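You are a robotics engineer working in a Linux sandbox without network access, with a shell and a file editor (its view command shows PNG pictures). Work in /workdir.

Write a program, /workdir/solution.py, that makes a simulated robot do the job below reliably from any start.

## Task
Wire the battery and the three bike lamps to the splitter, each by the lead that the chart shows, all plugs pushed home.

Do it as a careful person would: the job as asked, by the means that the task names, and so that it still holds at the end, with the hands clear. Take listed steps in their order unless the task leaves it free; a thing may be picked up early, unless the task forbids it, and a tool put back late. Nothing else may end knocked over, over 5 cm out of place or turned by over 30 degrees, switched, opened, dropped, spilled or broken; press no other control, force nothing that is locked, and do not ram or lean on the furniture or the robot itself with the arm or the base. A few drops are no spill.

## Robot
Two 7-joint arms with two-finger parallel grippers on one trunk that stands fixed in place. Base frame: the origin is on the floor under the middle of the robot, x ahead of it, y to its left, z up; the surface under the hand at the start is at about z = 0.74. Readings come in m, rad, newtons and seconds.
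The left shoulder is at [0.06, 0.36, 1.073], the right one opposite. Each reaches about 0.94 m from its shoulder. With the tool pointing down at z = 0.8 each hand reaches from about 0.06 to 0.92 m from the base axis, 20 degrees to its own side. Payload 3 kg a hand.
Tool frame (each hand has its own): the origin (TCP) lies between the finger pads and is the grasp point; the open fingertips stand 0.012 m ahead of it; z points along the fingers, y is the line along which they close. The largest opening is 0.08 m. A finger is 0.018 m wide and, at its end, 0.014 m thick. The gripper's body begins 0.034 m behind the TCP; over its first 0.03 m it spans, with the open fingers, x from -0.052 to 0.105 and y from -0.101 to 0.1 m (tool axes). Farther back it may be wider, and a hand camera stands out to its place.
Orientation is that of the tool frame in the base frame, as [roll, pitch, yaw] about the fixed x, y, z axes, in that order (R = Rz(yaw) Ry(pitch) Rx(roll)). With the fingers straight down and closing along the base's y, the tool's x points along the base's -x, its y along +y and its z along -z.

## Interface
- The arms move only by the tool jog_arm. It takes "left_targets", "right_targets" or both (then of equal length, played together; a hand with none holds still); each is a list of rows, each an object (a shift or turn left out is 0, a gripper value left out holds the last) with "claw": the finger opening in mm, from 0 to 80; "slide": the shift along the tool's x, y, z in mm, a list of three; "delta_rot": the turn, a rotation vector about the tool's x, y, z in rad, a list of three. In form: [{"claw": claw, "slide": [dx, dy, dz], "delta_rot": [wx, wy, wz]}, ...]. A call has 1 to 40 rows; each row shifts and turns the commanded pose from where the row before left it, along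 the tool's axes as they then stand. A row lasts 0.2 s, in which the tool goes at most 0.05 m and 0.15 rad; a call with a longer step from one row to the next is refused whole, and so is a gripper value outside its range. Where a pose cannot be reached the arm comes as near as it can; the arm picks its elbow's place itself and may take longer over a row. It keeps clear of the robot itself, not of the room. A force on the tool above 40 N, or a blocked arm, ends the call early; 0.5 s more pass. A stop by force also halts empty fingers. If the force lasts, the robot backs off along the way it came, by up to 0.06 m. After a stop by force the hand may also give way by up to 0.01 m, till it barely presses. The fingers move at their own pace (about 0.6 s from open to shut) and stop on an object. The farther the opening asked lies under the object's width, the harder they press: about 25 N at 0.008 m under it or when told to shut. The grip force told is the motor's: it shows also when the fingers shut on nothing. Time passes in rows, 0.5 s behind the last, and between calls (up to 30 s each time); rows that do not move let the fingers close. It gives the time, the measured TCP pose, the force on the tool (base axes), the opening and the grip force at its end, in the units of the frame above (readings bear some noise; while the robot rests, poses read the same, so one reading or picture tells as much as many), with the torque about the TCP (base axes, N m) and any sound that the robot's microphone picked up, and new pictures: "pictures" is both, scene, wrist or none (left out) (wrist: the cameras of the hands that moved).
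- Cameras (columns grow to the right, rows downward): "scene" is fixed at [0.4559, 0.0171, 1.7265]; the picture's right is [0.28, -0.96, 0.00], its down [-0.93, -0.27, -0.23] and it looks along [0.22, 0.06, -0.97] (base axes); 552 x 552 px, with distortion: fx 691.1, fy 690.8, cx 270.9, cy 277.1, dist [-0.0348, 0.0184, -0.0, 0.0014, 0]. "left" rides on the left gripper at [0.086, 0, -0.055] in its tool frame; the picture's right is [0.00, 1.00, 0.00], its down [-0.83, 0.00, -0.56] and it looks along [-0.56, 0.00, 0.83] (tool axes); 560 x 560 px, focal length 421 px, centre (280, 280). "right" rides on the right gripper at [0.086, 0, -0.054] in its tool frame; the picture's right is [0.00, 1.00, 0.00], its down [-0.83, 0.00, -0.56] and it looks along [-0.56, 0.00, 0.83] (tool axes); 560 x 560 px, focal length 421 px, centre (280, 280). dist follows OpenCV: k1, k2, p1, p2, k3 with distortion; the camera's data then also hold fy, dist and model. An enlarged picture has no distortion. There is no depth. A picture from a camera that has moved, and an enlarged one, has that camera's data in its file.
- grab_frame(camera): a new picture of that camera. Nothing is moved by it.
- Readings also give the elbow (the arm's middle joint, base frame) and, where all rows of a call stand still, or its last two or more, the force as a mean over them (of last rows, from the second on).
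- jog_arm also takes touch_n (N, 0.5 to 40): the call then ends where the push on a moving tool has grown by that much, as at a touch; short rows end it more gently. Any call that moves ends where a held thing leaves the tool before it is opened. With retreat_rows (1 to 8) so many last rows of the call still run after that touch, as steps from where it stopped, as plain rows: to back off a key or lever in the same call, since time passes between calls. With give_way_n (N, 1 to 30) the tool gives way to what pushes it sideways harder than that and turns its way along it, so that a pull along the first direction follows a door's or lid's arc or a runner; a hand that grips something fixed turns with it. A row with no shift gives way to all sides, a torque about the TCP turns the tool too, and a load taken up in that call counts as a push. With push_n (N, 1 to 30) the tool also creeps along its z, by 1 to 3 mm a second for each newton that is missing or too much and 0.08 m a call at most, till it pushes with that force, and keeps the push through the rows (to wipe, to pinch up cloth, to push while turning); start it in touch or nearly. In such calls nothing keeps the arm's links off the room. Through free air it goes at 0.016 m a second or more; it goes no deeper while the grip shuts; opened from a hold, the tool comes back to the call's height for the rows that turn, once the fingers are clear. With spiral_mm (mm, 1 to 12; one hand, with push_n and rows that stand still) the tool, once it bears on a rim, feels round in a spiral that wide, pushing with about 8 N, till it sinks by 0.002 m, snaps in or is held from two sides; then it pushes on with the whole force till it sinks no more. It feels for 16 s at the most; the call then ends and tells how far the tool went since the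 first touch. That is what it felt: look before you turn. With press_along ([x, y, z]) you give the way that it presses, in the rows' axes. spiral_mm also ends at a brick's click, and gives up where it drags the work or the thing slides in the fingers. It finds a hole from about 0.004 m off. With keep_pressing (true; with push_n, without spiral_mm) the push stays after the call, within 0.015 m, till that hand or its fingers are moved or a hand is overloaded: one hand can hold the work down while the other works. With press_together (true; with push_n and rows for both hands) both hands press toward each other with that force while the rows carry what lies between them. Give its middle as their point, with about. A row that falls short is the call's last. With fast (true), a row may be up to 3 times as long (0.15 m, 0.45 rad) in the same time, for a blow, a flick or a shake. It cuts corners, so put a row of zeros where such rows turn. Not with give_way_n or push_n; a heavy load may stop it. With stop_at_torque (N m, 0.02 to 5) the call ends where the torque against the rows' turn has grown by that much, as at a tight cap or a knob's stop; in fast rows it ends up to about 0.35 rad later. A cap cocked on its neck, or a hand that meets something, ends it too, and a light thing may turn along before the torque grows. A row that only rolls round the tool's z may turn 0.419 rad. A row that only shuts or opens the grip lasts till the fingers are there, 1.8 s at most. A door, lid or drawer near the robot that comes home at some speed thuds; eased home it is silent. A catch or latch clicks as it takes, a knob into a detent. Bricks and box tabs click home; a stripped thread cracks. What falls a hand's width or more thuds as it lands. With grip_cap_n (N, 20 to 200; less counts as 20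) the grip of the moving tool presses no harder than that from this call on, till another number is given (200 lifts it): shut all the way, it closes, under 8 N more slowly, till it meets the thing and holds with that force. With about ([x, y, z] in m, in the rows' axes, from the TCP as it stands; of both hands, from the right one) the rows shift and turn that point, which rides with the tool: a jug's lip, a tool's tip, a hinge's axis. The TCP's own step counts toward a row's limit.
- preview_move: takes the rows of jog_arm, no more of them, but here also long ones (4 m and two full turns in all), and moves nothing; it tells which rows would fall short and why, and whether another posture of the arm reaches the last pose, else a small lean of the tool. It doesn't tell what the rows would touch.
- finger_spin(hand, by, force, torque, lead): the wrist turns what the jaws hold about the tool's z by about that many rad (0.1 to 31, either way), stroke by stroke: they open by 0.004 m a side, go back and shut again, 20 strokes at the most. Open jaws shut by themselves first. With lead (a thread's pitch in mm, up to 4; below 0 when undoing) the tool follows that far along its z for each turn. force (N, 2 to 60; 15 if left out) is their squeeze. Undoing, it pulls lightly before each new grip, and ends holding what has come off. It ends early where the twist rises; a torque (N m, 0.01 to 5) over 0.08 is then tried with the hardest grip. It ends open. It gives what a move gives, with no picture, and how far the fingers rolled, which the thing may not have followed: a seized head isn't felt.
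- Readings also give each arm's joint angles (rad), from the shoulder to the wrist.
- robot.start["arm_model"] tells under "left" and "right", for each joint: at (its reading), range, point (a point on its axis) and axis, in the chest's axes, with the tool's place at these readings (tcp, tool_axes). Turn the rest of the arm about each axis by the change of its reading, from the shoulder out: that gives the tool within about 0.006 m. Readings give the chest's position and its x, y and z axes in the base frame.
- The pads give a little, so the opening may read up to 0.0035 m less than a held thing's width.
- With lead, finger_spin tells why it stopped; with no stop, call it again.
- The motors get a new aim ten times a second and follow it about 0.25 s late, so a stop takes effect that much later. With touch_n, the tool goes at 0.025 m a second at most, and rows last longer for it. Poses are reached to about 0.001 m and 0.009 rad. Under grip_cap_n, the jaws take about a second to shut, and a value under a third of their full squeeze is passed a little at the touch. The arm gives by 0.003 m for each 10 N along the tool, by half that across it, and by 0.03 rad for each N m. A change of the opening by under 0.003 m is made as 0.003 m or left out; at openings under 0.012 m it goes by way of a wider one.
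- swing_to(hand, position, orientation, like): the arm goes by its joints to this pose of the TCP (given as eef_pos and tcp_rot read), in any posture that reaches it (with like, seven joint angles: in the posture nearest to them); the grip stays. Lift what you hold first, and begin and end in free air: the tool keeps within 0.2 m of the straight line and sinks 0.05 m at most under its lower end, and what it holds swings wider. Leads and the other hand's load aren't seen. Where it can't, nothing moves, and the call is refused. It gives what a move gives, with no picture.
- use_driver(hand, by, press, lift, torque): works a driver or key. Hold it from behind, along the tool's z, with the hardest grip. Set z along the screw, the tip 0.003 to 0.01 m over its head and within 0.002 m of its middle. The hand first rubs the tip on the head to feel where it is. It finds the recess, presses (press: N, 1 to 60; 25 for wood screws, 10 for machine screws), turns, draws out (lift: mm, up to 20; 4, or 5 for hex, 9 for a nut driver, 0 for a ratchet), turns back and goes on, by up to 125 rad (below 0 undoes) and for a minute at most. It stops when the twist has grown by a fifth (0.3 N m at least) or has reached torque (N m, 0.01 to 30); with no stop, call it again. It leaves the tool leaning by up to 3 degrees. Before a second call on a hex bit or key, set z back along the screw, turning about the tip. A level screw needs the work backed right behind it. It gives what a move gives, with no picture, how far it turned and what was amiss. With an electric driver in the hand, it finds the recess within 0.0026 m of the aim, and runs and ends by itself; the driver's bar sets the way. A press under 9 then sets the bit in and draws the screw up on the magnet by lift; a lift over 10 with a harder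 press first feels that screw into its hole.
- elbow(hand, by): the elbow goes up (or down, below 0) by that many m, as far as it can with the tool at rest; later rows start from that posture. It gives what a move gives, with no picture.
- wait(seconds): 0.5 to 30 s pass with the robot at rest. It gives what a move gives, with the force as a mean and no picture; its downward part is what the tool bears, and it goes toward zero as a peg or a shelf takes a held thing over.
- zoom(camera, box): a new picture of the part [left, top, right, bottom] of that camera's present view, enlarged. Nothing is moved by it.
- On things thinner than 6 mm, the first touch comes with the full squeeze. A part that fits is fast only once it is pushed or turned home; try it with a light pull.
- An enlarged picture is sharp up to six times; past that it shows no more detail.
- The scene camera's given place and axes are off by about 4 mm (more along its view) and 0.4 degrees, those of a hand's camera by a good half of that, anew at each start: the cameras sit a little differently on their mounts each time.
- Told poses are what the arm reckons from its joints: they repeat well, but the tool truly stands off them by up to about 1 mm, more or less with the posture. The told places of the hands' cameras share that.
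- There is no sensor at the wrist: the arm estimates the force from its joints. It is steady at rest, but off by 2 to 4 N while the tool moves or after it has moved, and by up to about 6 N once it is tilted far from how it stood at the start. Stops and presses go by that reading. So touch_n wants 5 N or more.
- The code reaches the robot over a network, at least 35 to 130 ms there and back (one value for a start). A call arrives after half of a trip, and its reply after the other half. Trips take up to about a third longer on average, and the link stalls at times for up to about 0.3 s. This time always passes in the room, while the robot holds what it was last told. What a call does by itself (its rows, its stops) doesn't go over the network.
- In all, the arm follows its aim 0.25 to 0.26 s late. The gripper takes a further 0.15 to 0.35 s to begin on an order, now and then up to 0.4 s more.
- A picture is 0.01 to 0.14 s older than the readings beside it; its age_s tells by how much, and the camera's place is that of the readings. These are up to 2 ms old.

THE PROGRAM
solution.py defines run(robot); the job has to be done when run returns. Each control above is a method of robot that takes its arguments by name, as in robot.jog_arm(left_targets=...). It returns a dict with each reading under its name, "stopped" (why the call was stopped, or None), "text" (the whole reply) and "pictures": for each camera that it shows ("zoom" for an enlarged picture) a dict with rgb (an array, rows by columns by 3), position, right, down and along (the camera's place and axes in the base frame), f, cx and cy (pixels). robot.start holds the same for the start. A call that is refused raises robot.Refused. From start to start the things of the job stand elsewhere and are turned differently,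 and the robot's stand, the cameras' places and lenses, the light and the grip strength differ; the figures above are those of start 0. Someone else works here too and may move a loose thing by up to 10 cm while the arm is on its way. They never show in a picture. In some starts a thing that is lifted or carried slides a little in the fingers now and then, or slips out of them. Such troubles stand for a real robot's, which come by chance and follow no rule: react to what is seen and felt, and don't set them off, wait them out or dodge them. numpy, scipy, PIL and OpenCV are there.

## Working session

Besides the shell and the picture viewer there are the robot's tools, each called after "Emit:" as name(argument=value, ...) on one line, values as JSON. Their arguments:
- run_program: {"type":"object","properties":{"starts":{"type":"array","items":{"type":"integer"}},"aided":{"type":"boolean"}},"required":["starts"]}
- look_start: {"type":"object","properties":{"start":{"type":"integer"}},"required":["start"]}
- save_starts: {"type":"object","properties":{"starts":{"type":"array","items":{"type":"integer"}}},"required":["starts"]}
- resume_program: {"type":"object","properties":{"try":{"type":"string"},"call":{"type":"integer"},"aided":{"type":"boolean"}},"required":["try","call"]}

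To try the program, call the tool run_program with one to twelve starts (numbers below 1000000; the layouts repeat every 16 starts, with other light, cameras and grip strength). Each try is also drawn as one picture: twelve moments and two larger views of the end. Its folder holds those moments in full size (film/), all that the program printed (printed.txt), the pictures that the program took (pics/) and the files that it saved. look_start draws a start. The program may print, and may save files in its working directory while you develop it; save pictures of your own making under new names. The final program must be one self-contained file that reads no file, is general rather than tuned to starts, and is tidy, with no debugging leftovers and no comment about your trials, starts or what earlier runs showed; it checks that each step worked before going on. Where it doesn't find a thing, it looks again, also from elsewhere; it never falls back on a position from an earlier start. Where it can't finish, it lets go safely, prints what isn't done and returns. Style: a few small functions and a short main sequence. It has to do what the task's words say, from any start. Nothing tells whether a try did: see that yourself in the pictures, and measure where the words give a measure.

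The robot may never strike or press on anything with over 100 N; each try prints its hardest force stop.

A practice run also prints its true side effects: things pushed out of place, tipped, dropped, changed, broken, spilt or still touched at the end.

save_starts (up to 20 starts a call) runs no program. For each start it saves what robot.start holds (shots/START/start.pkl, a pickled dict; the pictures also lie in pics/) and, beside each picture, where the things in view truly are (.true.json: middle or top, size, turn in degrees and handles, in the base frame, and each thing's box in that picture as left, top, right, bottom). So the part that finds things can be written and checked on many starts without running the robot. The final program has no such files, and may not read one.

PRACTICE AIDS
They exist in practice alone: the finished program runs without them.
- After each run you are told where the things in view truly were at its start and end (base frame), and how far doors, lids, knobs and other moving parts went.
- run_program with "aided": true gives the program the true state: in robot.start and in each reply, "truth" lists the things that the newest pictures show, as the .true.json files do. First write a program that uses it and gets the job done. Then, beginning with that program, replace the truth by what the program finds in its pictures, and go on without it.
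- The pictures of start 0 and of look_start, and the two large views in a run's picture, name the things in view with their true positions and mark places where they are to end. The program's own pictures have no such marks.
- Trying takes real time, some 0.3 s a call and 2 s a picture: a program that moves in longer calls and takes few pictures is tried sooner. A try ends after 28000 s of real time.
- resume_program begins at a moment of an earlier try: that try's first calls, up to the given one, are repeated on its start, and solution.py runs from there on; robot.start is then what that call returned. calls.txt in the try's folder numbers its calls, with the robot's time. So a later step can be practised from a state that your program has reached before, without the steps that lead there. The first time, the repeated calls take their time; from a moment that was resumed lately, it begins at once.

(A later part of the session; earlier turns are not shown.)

```bash
cd /workdir && for d in runs/013_*; do echo $d $(grep -c "fake slip" $d/notes.txt) $(grep -c "fake half" $d/notes.txt); done; grep -E "move|fake|trouble|pushed" runs/013_start35/notes.txt | sed -E 's/ it sank.*//; s/ #[0-9]+//' | cut -c1-110 | head -75
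```

```text
runs/013_start32 4 2
runs/013_start35 6 0
runs/013_start37 2 2
runs/013_start47 0 1
[7s] move carry_plug R c=-0.22 w(-173,-266,-99) at(-173,-264,-99) to(-226,-241)
[29s] move carry_cable L c=-0.13 w(-103,135,81) at(-113,83,68) to(-226,176)
[54s] move rake R c=-0.07 r(-87,-150,-93) at(-64,-142,0) to(-110,-132)
[69s] move carry_plug L c=-0.15 r(-126,-143,-108) at(-125,-141,-108) to(-191,-176)
[96s] move rake L c=-0.06 r(-50,197,68) at(-30,190,0) to(-110,177)
[111s] move carry_plug L c=-0.05 y(-126,239,94) at(-126,237,104) to(-156,220)
[133s] move rake L c=-0.07 r(-81,205,63) at(-56,198,0) to(-110,184)
[148s] move carry_plug L c=-0.15 r(-116,214,82) at(-117,212,82) to(-191,224)
[169s] move rake R c=0.10 y(-16,-144,-73) at(-22,-61,0) to(-110,-57)
[186s] move rake R c=0.01 y(-68,-144,-47) at(-45,-138,0) to(-110,-128)
[203s] move carry_cable R c=0.08 b(-75,-224,-51) at(-98,-196,-40) to(-121,-239)
[228s] move rake R c=-0.00 y(-103,-163,-90) at(-80,-155,0) to(-110,-144)
[243s] move carry_cable R c=0.10 y(-125,-164,-93) at(-124,-28,-94) to(-156,-224)
[268s] move carry_plug L c=0.09 b(-130,104,79) at(-131,102,79) to(-121,224)
[289s] move carry_cable L c=0.01 y(-140,205,84) at(-147,156,79) to(-156,198)
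[312s] move rake R c=0.08 y(-144,-174,-118) at(-83,-101,0) to(-110,-94)
[326s] move carry_cable R c=0.12 b(-128,-178,-85) at(-132,-131,-100) to(-121,-176)
[344s] fake slip at [ -121.4  -145.7    83.1 -1569.9    -2. ]
[344s] trouble FAKE slip
[349s] move carry_plug L c=-0.08 y(-130,-205,-107) at(-130,-203,-107) to(-156,-224)
[371s] move rake R c=0.07 b(-92,-205,-77) at(-66,-198,0) to(-110,-184)
[386s] move carry_plug L c=0.18 b(-124,195,87) at(-125,193,67) to(-121,224)
[406s] move plug_in L c=-0.04 b(-120,226,87) at(-120,224,87) to(0,-57)
[428s] pushed 24 [ 14.    0.   -0.4   1.7 -25.7] True
[433s] move plug_in R c=-0.04 b(-123,-173,-67) at(-124,-171,-67) to(0,-133)
[452s] pushed 24 [ 13.6  -0.2  -0.5   7.6 -29.1] True 
[458s] move plug_in L c=-0.04 y(-176,-221,-87) at(-177,-219,-87) to(0,57)
[475s] fake slip at [-66.4  34.2 102.7 -53.9   2. ]
[475s] trouble FAKE slip
[480s] move carry_cable R c=0.12 y(-32,-31,35) at(-100,-43,37) to(-150,-200)
[488s] trouble the fingers came down on something
[493s] move carry_cable R c=0.12 y(-37,-19,40) at(-117,-57,29) to(-150,-200)
[502s] trouble the fingers came down on something
[508s] move carry_cable R c=0.15 y(-40,-19,41) at(-133,-67,30) to(-150,-200)
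[519s] trouble the grip missed
[524s] move carry_cable R c=0.16 y(-39,-19,39) at(-155,12,-94) to(-150,-200)
[550s] move carry_cable L c=0.08 y(-205,-25,-118) at(-181,8,-138) to(-150,-200)
[567s] fake slip at [ -181.8     7.7    95.3 -2411.9     0. ]
[567s] trouble FAKE slip
[573s] move carry_cable R c=0.12 y(-59,-24,67) at(-147,-32,-80) to(-150,-200)
[591s] trouble stopped in row 12 (right hand): the held thing left the tool; the commanded pose is now the mea
[598s] move plug_in R c=-0.04 y(-185,-293,107) at(-184,-295,107) to(0,57)
[602s] trouble the plug is no longer there
[610s] move carry_cable R c=0.29 r(-209,-178,-92) at(-194,76,-98) to(-150,-200)
[625s] fake slip at [ -193.6    75.9   107.8 -1720.9     2. ]
[625s] trouble FAKE slip
[634s] move carry_cable R c=0.30 r(-209,-179,-93) at(-193,60,-97) to(-150,-200)
[666s] move plug_in L c=-0.04 r(-184,-198,-98) at(-184,-196,-98) to(0,19)
[682s] fake slip at [-119.3 -102.6  115.6 -388.9   -2. ]
[682s] trouble FAKE slip
[689s] move carry_cable R c=0.22 r(-98,-129,-105) at(-107,59,-53) to(-150,-200)
[711s] fake slip at [ -150.2  -120.4   112.2 -1566.9     0. ]
[711s] trouble FAKE slip
[723s] move carry_cable R c=0.46 r(-54,-222,164) at(-176,-134,52) to(-150,-200)
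[734s] trouble the grip missed
[742s] move carry_cable L c=0.14 r(-190,-176,-119) at(-171,-142,-129) to(-150,-200)
[754s] trouble the grip missed
[763s] move carry_cable L c=0.08 r(-211,-202,-104) at(-198,-160,-123) to(-150,-200)
[775s] trouble the grip missed
[784s] move plug_in L c=0.21 r(-222,-244,-100) at(-222,-242,-100) to(0,19)
[788s] trouble the plug is no longer there
[795s] move plug_in L c=-0.04 w(-231,181,95) at(-231,179,95) to(0,-19)
[818s] pushed 24 [ 13.   -0.3  -0.1  -0.2 -27.2] True
[826s] move plug_in R c=-0.04 w(-227,-228,-63) at(-228,-227,-63) to(0,-212)
[850s] pushed 24 [ 14.1  -0.1   0.4  24.6 -37.5] True 
[858s] move carry_cable R c=0.05 y(-60,-304,?) at(-76,-301,-5) to(-162,-212)
[883s] move carry_cable R c=0.43 y(-255,-282,?) at(-204,-281,181) to(-163,-212)
[897s] trouble the grip missed
[906s] move carry_plug R c=0.00 y(-189,-304,-86) at(-189,-302,-86) to(-166,-209)
[929s] move carry_cable R c=0.11 y(-168,-211,-67) at(-193,-141,-70) to(-163,-211)
[953s] move carry_plug R c=0.00 y(-173,-208,-85) at(-173,-206,-85) to(-166,-210)
[974s] move plug_in L c=0.02 y(-169,-211,-84) at(-169,-209,-84) to(0,57)
[1000s] pushed 24 [ 13.7   0.2  -0.5  -0.2 -14.4] True
[1008s] move plug_in L c=-0.04 y(-156,-184,-141) at(-154,-182,-141) to(0,128)
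[1030s] pushed 24 [ 13.1  -0.4  -0.3   5.7 -20.2] True
```

```bash
cd /workdir; ls; ls runs | tail -20; wc -l dev/main.py; sed -n 1,400p dev/main.py
```

```text
dev
pics
runs
shots
solution.py
start0
011_start20
011_start21
011_start22
011_start23
011_start24
011_start26
011_start27
011_start28
012_start16
012_start17
012_start18
012_start20
012_start25
012_start29
012_start30
012_start31
013_start32
013_start35
013_start37
013_start47
772 dev/main.py
"""Wires the battery and the three lamps to the splitter.

The hand is too wide to come down on a plug near the units, so the leads are first laid out in
lanes in front of the board. Then each lead is plugged in, and all plugs are checked by eye.
Once the board is found, all is reckoned in its frame: the origin is on the table under the middle
of the splitter's face, x points into the face and y to the left. A pose is (x, y, z, yaw, tilt).
"""
from collections import namedtuple
from contextlib import suppress

import cv2
import numpy as np
from scipy import ndimage, optimize
from scipy.spatial.transform import Rotation

SIDE = {'left': 1, 'right': -1}
SOCKETS = {'battery': 0.212, 'tail lamp': 0.128, 'TAIL': 0.057, 'IN': 0.019,
           'HELMET': -0.019, 'BAR': -0.057, 'bar lamp': -0.133, 'helmet lamp': -0.212}
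CHART = {'red': ('IN', 'battery'), 'yellow': ('TAIL', 'tail lamp'),
         'blue': ('BAR', 'bar lamp'), 'white': ('HELMET', 'helmet lamp')}
SOCKET_Z = 0.042
PLUG_RADIUS, PLUG_HALF, PIN = 0.0065, 0.013, 0.009
CABLE_RADIUS, LEAD_LENGTH = 0.00225, 0.40
FINGERTIP, FINGER_ROOM, REACH = 0.012, 0.004, 0.79
EASY = 0.05  # the cost of a move, reckoned in metres of cable, up to which a grip counts as clean
PAD_EDGES = [((8.6, 9.0, 7.5), (8.8, 9.1, -4.5), (0, 1, 0)),  # mm: two ends, and the way out of the pad
             ((7.3, 7.8, -6.0), (-6.7, 7.7, -5.9), (0, 1, 0)),
             ((-8.15, 1.5, -5.9), (-8.15, 6.5, -5.9), (-0.6, 0, -0.8)),
             ((7.3, 2.0, 11.1), (7.3, 7.0, 11.1), (0.6, 0, 0.8))]
PLUG_RIMS = [(12.5, 6.3, (-0.7, 0.7), (0.6, 0.8)),  # mm along the plug, radius, arc from the top, way to the dark side
             (-13.95, 4.0, (-1.2, 1.2), (-0.6, -0.8)),
             (-24.3, 2.3, (-0.6, 0.6), (0.6, 0.8)),
             (-11.5, 6.65, (-2.1, -1.5), (0, 1)), (-11.5, 6.65, (1.5, 2.1), (0, 1))]
GRID = np.stack(np.meshgrid(np.arange(-0.36, -0.0065, 0.001), np.arange(-0.42, 0.52, 0.001), 0.004,
                            indexing='ij'), -1)[:, :, 0]

Plug = namedtuple('Plug', 'colour at heading')  # heading is None where only the cable's end is seen
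Table = namedtuple('Table', 'plugs seated paint clutter bulky front')
Move = namedtuple('Move', 'cost skill hand pose plug goal')


class Trouble(Exception):
    """A step did not go as planned."""


def note(*words):
    pass


# ---------------------------------------------------------------- geometry and pictures

def direction(heading, pitch=0.0):
    return np.array([np.cos(heading) * np.cos(pitch), np.sin(heading) * np.cos(pitch), np.sin(pitch)])


def tool_axes(yaw, tilt):
    return Rotation.from_euler('yz', [np.pi - tilt, yaw]).as_matrix()


def wrist_yaw(hand, yaw):
    """The same heading, counted within the turn that this wrist has."""
    middle = -SIDE[hand] * np.radians(58)
    return (yaw - middle + np.pi) % (2 * np.pi) - np.pi + middle


def climb(score, start, steps, tolerance=0.03):
    """The nearby maximum of score, and its value."""
    simplex = np.vstack([np.zeros(len(steps)), np.eye(len(steps))])
    best = optimize.minimize(lambda p: -score(start + p * steps), simplex[0], method='Nelder-Mead',
                             options={'initial_simplex': simplex, 'xatol': tolerance, 'fatol': np.inf})
    return start + best.x * steps, -best.fun


def lattice(*ranges):
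    return np.stack(np.meshgrid(*ranges), -1).reshape(-1, len(ranges))


class View:
    """A picture, with its camera moved by shift and placed in the frame (origin, axes)."""

    def __init__(self, picture, origin, axes, shift):
        told = np.array([picture['right'], picture['down'], picture['along']])
        self.axes = told @ axes
        self.eye = (picture['position'] + shift @ told - origin) @ axes
        self.f, self.centre = picture['f'], np.array([picture['cx'], picture['cy']]) - 0.5
        self.rgb = picture['rgb'].astype(np.float32)

    def sample(self, image, points):
        """The image's values where these points appear; nan outside it."""
        local = (points - self.eye) @ self.axes.T
        pixels = (self.centre + self.f * local[..., :2] / np.maximum(local[..., 2:], 1e-3)).astype(np.float32)
        values = cv2.remap(image, pixels.reshape(-1, *pixels.shape[-2:]), None, cv2.INTER_LINEAR, borderValue=np.nan)
        return values.reshape(points.shape[:-1])

    def shade(self, blur):
        return cv2.GaussianBlur(np.log(self.rgb.mean(axis=2) + 10), (0, 0), blur)

    def table_colour(self):
        red, green, blue = np.moveaxis(self.rgb, -1, 0)
        return np.median(self.rgb[(green > 1.15 * red) & (green > 1.05 * blue) & (green > 30)], axis=0)

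    def masks(self, table_colour):
        """Where each colour shows, judged against the table's own colour."""
        image = cv2.GaussianBlur(self.rgb, (0, 0), 0.7) / table_colour + 0.02
        level = image[..., 1]
        warm, cool = image[..., 0] / level, image[..., 2] / level
        masks = {'red': (warm > 2.2) & (cool > 0.8) & (cool < 1.6),
                 'yellow': (warm > 1.3) & (warm < 2.3) & (cool < 0.52),
                 'blue': (warm < 1.2) & (cool > 1.7),
                 'white': (warm > 1.14) & (warm < 1.6) & (cool > 0.95) & (cool < 1.45) & (level > 0.9),
                 'black': (warm > 1.1) & (warm < 1.9) & (cool > 0.95) & (cool < 1.7) & (level < 0.5),
                 'table': (abs(warm - 1) < 0.13) & (abs(cool - 1) < 0.16)}
        return {name: mask.astype(np.float32) for name, mask in masks.items()}


# ---------------------------------------------------------------- the robot

class Arms:
    """The robot, with its poses and pictures given in the board's frame, and what it has done so far."""

    def __init__(self, robot):
        self.robot, self.reply = robot, robot.start
        self.origin, self.axes = np.zeros(3), np.eye(3)
        self.shift = {hand: np.zeros(3) for hand in SIDE}
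        self.table_colour, self.plugged, self.tried = {}, set(), []

    def tool(self, hand):
        return (np.array(self.reply[hand + '_eef_pos']),
                Rotation.from_euler('xyz', self.reply[hand + '_tcp_rot']).as_matrix())

    def pose(self, hand):
        at, axes = self.tool(hand)
        axes = self.axes.T @ axes
        yaw = wrist_yaw(hand, np.arctan2(-axes[0, 1], axes[1, 1]))
        return np.r_[(at - self.origin) @ self.axes, yaw, np.arcsin(-axes[2, 0])]

    def gap(self, hand):
        return self.reply[hand + '_finger_gap']

    def view(self, hand):
        return View(self.reply['pictures'][hand], self.origin, self.axes, self.shift[hand])

    def stretch(self, hand, *points):
        """How far the farthest of these points is from the shoulder, along the floor."""
        shoulder = (np.array([0.06, 0.36 * SIDE[hand], 0]) - self.origin) @ self.axes
        return np.max(np.broadcast_arrays(*(np.linalg.norm((point - shoulder)[..., :2], axis=-1) for point in points)), axis=0)

    def rows(self, hand, path, step, start=None):
        rows, last = [], self.pose(hand) if start is None else start
        axes = self.axes.T @ self.tool(hand)[1] if start is None else tool_axes(*start[3:])
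        for goal in np.array(path, float):
            count = 1 + int(max(np.linalg.norm((goal - last)[:3]) / step, np.linalg.norm((goal - last)[3:]) / 0.135))
            for pose in np.linspace(last, goal, count + 1)[1:]:
                turned = tool_axes(*pose[3:])
                rows.append({'slide': ((pose - last)[:3] @ axes * 1000).tolist(),
                             'delta_rot': Rotation.from_matrix(axes.T @ turned).as_rotvec().tolist()})
                last, axes = pose, turned
        return rows

    def jog(self, rows, **options):
        try:
            self.reply = self.robot.jog_arm(**{hand + '_targets': own for hand, own in rows.items()}, **options)
        except self.robot.Refused as refusal:
            raise Trouble(refusal)
        return self.reply['stopped']

    def move(self, paths, step=0.04, opening=None, look=False):
        """Takes each hand through its poses; opening goes to the first hand."""
        if self.follow(paths, step, opening, look) and self.follow({hand: path[-1:] for hand, path in paths.items()}, step, None, look):
            raise Trouble('a hand fell short')

    def follow(self, paths, step, opening, look):
        """Plays the paths together; tells whether a hand ended off its last pose."""
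        rows = {hand: self.rows(hand, path, step) for hand, path in paths.items()}
        count = max(len(own) for own in rows.values())
        rows = {hand: own + [{}] * (count - len(own)) for hand, own in rows.items()}
        if opening is not None:
            rows[next(iter(rows))][0]['claw'] = opening * 1000
        for first in range(0, count, 40):
            pictures = 'wrist' if look and first + 40 >= count else 'none'
            if self.jog({hand: own[first:first + 40] for hand, own in rows.items()}, pictures=pictures):
                raise Trouble(self.reply['stopped'])
        misses = [self.pose(hand) - path[-1] for hand, path in paths.items()]
        return any(np.linalg.norm(miss[:3]) > 0.005 or np.linalg.norm(miss[3:]) > 0.05 for miss in misses)

    def unwind(self, hand):
        """Once the shoulder has turned far, swings the arm back to its first posture, with the tool where it is."""
        if abs(self.reply[hand + '_joint angles'][0]) > 1.5:
            with suppress(self.robot.Refused):
                self.reply = self.robot.swing_to(hand=hand, position=self.reply[hand + '_eef_pos'], orientation=self.reply[hand + '_tcp_rot'],
                                                 like=self.robot.start[hand + '_joint angles'])
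            note('unwound', hand, np.array(self.reply[hand + '_joint angles']), self.pose(hand) * 1000)

    def grip(self, hand, opening, **options):
        self.jog({hand: [{'claw': opening * 1000}]}, **options)

    def lower(self, hand, pose, beyond=0.0):
        """Creeps down to the pose or so far beyond it, and backs off from a touch; gives how far above it that was."""
        near = raised(pose, 0.005)
        rows = self.rows(hand, [near], 0.0025) + self.rows(hand, [raised(pose, -beyond)], 0.0006, near)
        touched = self.jog({hand: rows}, touch_n=6)
        above = self.pose(hand)[2] - pose[2]
        if touched:
            self.jog({hand: [{'slide': [0, 0, -1]}]})
        return above


def at_height(pose, z):
    return np.r_[pose[:2], z, pose[3:]]


def raised(pose, by):
    return at_height(pose, pose[2] + by)


def aside(hand):
    """The path that takes the other hand out of this one's way."""
    other = 'right' if hand == 'left' else 'left'
    return {other: [(-0.22, 0.5 * SIDE[other], 0.3, 0, 0)]}


# ---------------------------------------------------------------- finding the board

def camera_shift(arms, hand):
    """How far the hand's camera sits off its told place, from where it sees the finger pads."""
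    view = View(arms.reply['pictures'][hand], *arms.tool(hand), np.zeros(3))
    edges = np.vstack([np.linspace(a, b, 12) for a, b, _ in PAD_EDGES]) / 1000 + (0, arms.gap(hand) / 2, 0)
    out = 0.0003 * np.repeat([edge[2] for edge in PAD_EDGES], 12, axis=0)
    inside, outside = (np.vstack([points, points * (1, -1, 1)]) for points in (edges - out, edges + out))

    def contrast(shade, shift):
        step = view.sample(shade, outside - shift) - view.sample(shade, inside - shift)
        return np.nan_to_num(np.clip(step, -0.2, 0.6)).mean(axis=-1)

    shifts, sharp = lattice(*[np.arange(-0.0077, 0.008, 0.0007)] * 3), view.shade(0.8)
    rough = shifts[contrast(view.shade(2.0), shifts[:, None]).argmax()]
    return view.axes @ climb(lambda shift: contrast(sharp, shift), rough, [0.0004] * 3)[0]


def face_contrast(view, shade, boards, sockets, light, darks):
    """For boards (x, y, z, yaw): how much brighter the spots 'light' round each socket are than 'darks'."""
    x, y, z, yaw = np.moveaxis(boards[..., None, :], -1, 0)

    def brightness(spots):
        across, up = np.add.outer(sockets, spots[:, 0]).ravel(), np.tile(spots[:, 1], len(sockets))
        return view.sample(shade, np.stack([x - np.sin(yaw) * across, y + np.cos(yaw) * across, z + SOCKET_Z + up], -1))

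    step = brightness(light) - np.max([brightness(dark) for dark in darks], axis=0)
    return np.nan_to_num(0.7 * np.tanh(np.maximum(step, -0.3) / 0.7)).mean(axis=-1)


def search_labels(views, table_z):
    """The board's rough place, from its row of white labels."""
    light, *darks = (lattice(np.linspace(-0.015, 0.015, 5), up) for up in (0.016, 0.002, -0.016, 0.027))
    sockets, shades, best = np.array(list(SOCKETS.values())), [view.shade(2.0) for view in views], (-1, None)
    for yaw in np.radians(np.arange(-12, 12.1, 1.5)):
        boards = lattice(np.arange(0.5, 0.9, 0.005), np.arange(-0.25, 0.3, 0.008), table_z, yaw)
        scores = sum(face_contrast(v, s, boards, sockets, light, darks) for v, s in zip(views, shades))
        best = max(best, (scores.max(), tuple(boards[scores.argmax()])))
    return np.array(best[1]), best[0]


def fit_rings(view, board, sockets, free):
    """The board's exact place, from the metal rings of these sockets; free tells which values may change."""
    around = np.linspace(0, 2 * np.pi, 24, endpoint=False)
    light, *darks = (radius * np.c_[np.cos(around), np.sin(around)] for radius in (0.0076, 0.0054, 0.0096))
    shade, steps = view.shade(1.2), np.multiply(free, (0.0015, 0.002, 0.002, 0.006))

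    def score(boards):
        return face_contrast(view, shade, boards, sockets, light, darks)

    boards = board + lattice(*[np.unique(step * np.arange(-4, 5)) for step in steps])
    return climb(score, boards[score(boards).argmax()], steps / 2)


def find_board(arms):
    """Calibrates the hands' cameras and sets the frame on the board."""
    shifts = [[camera_shift(arms, hand) for hand in SIDE]]

    def look(paths):
        arms.move(paths, look=True)
        shifts.append([camera_shift(arms, hand) for hand in SIDE])
        arms.shift = dict(zip(SIDE, np.median(shifts, axis=0)))
        return [arms.view(hand) for hand in SIDE]

    for ahead, apart in ((0.45, 0.2), (0.38, 0.17), (0.52, 0.24)):
        board, score = search_labels(look({hand: [(ahead, apart * side, 1.05, 0, 0)] for hand, side in SIDE.items()}), 0.74)
        if score < 0.25:
            continue
        axes = Rotation.from_euler('z', board[3]).as_matrix()
        views = look({hand: [np.r_[board[:3] + axes @ (-0.13, 0.15 * side, 0.16), board[3], 0.26]] for hand, side in SIDE.items()})
        halves = np.array(list(SOCKETS.values())).reshape(2, 4)
        fits, scores = zip(*(fit_rings(view, board, half, (1, 1, 1, 1)) for view, half in zip(views, halves)))
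        note('board', board, score, fits, scores, arms.shift)
        if min(scores) > 0.15:
            left, right = (fit[:3] + half.mean() * direction(fit[3] + np.pi / 2) for fit, half in zip(fits, halves))
            yaw = np.arctan2(right[0] - left[0], left[1] - right[1])
            arms.origin, arms.axes = (left + right) / 2, Rotation.from_euler('z', yaw).as_matrix()
            return
    raise Trouble('the board was not found')


# ---------------------------------------------------------------- finding the leads

def outline(eye, at, axis, grow):
    """Points on the outline of a plug's body as seen from eye, grown by so much."""
    side = np.cross(axis, at - eye)
    side /= np.linalg.norm(side)
    over = np.cross(axis, side) * np.sign((at - eye) @ axis)
    radius, half = PLUG_RADIUS + grow, PLUG_HALF + grow
    run, front = np.linspace(-0.011, 0.012, 8)[:, None], np.linspace(-1.2, 1.2, 9)[:, None]
    rear = np.c_[[-1.15, -1.0, -0.85, 0.85, 1.0, 1.15]]
    return at + np.vstack([run * axis + radius * side, run * axis - radius * side,
                           half * axis + radius * (np.sin(front) * side + np.cos(front) * over),
                           (0.0005 - half) * axis + (radius - 0.0005) * (np.sin(rear) * side - np.cos(rear) * over)])


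def fit_plug(view, masks, colour, at, headings):
    """The plug of this colour near that place, and how well it fits (0 to 1)."""
    blur = 0.0007 * view.f / np.linalg.norm(at - view.eye)
    paint, black = (cv2.GaussianBlur(masks[name], (0, 0), blur) for name in (colour, 'black'))

    def score(guess, band):
        middle, axis = np.r_[guess[:2], at[2]], direction(guess[2])
        edge = view.sample(paint, outline(view.eye, middle, axis, -band)) - view.sample(paint, outline(view.eye, middle, axis, band))
        sleeve = view.sample(black, middle - np.outer([0.018, 0.020, 0.022], axis))
        behind, ahead = (view.sample(paint, middle + np.outer([0.026, 0.028, 0.030], way * axis)) for way in (-1, 1))
        return np.nan_to_num(0.7 * edge.mean() + 0.2 * sleeve.mean() + 0.1 * (behind - ahead).mean())

    guesses = sorted((np.r_[at[:2], heading] for heading in headings), key=lambda guess: -score(guess, 0.003))
    rough = max((climb(lambda guess: score(guess, 0.003), start, [0.003, 0.003, 0.15], 0.1) for start in guesses[:4]),
                key=lambda result: result[1])[0]
    fine = climb(lambda guess: score(guess, 0.001), rough, [0.0007, 0.0007, 0.04])[0]
    return Plug(colour, np.r_[fine[:2], at[2]], fine[2]), score(fine, 0.002)


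def held_plug(arms, hand, expected):
    """Where the held plug sits in the tool's axes, and the tilt that makes it level, from the rims of its body and sleeve."""
    view = View(arms.reply['pictures'][hand], *arms.tool(hand), arms.shift[hand])

    def rims(grow):
        return np.array([(along + grow * out[0], (radius + grow * out[1]) * np.sin(angle), (radius + grow * out[1]) * np.cos(angle))
                         for along, radius, arc, out in PLUG_RIMS for angle in np.linspace(*arc, 9)]) / 1000

    def score(guesses, image, points):
        turns = np.array([tool_axes(0, tilt) for tilt in guesses[:, 3]])
        light, dark = (view.sample(image, expected + guesses[:, None, :3] + own @ turns) for own in points)
        return np.sqrt(np.nan_to_num(light - dark).clip(0) + 2).mean(axis=1) - 3e4 * (guesses[:, :3] ** 2).sum(axis=1)

    soft, sharp = (cv2.GaussianBlur(view.rgb.max(axis=2), (0, 0), blur) for blur in (2.5, 1.0))
    guesses = lattice(np.arange(-0.008, 0.0081, 0.0008), 0, np.arange(-0.0056, 0.0057, 0.0008), np.arange(-0.24, 0.25, 0.04))
    rough, near = guesses[score(guesses, soft, (rims(-0.8), rims(0.8))).argmax()], (rims(-0.4), rims(0.4))
    fine = climb(lambda guess: score(guess[None], sharp, near)[0], rough, [0.0005, 0.0003, 0.0005, 0.02])[0]
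    return expected + fine[:3] * (1, 0, 1), fine[3]


def loose_plugs(view, masks, colour, flat):
    """Fits a plug wherever the flat map of this colour is too thick for a cable."""
    cores, count = ndimage.label(ndimage.distance_transform_edt(flat) > 4.2)
    cores = [GRID[cores == index + 1] for index in range(count)]
    return [fit_plug(view, masks, colour, np.r_[core.mean(axis=0)[:2], PLUG_RADIUS], np.arange(16) * np.pi / 8)
            for core in cores if 12 < len(core) < 500]


def table_top(green):
    """The map's cells that belong to the table."""
    green = cv2.morphologyEx(green.astype(np.uint8), cv2.MORPH_OPEN, np.ones((9, 9)))
    return cv2.fillConvexPoly(np.zeros_like(green), cv2.convexHull(cv2.findNonZero(green)), 1) > 0


def without_specks(flat):
    blobs, _ = ndimage.label(ndimage.binary_opening(flat, np.ones((2, 2))))
    return (blobs > 0) & (np.bincount(blobs.ravel())[blobs] > 60)


def look_down(arms, nudge):
    """Looks down with both hands: the loose and the seated plugs, and maps of the leads and of all on the table."""
    arms.move({hand: [(-0.125 - nudge, (0.18 + nudge) * side, 0.285 + nudge, 0, -0.26)] for hand, side in SIDE.items()}, look=True)
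    views = {hand: arms.view(hand) for hand in SIDE}
    arms.table_colour = {hand: view.table_colour() for hand, view in views.items()}
    masks = {hand: view.masks(arms.table_colour[hand]) for hand, view in views.items()}
    flat = {hand: {name: views[hand].sample(mask, GRID) for name, mask in masks[hand].items()} for hand in SIDE}
    by_left = np.isnan(flat['right']['table']) | (GRID[..., 1] > 0) & ~np.isnan(flat['left']['table'])
    joined = {name: np.where(by_left, flat['left'][name], flat['right'][name]) > 0.5 for name in flat['left']}
    top = table_top(joined['table'])
    inner = ndimage.binary_erosion(top, iterations=4, border_value=1)
    plugs, seated = {colour: [] for colour in CHART}, set()
    for colour, sockets in CHART.items():
        fits = [fit for hand in SIDE for fit in loose_plugs(views[hand], masks[hand], colour, (flat[hand][colour] > 0.5) & top)]
        for plug, score in sorted(fits, key=lambda fit: -fit[1] + 0.1 * abs(fit[0].at[1])):
            if score > 0.5 and all(np.linalg.norm(plug.at - other.at) > 0.012 for other in plugs[colour]):
                plugs[colour].append(plug)
        for name in sockets:
            body = lattice(np.linspace(-0.023, -0.003, 8), SOCKETS[name] + np.linspace(-0.003, 0.003, 3), SOCKET_Z)
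            cover = max(np.nan_to_num(views[hand].sample(masks[hand][colour], body)).mean() for hand in SIDE)
            if cover > 0.6:
                seated.add(name)
            note('cover', name, name in arms.plugged, cover)
    paint = {colour: without_specks(joined[colour] & inner) for colour in CHART}
    clutter = ~joined['table'] & inner
```

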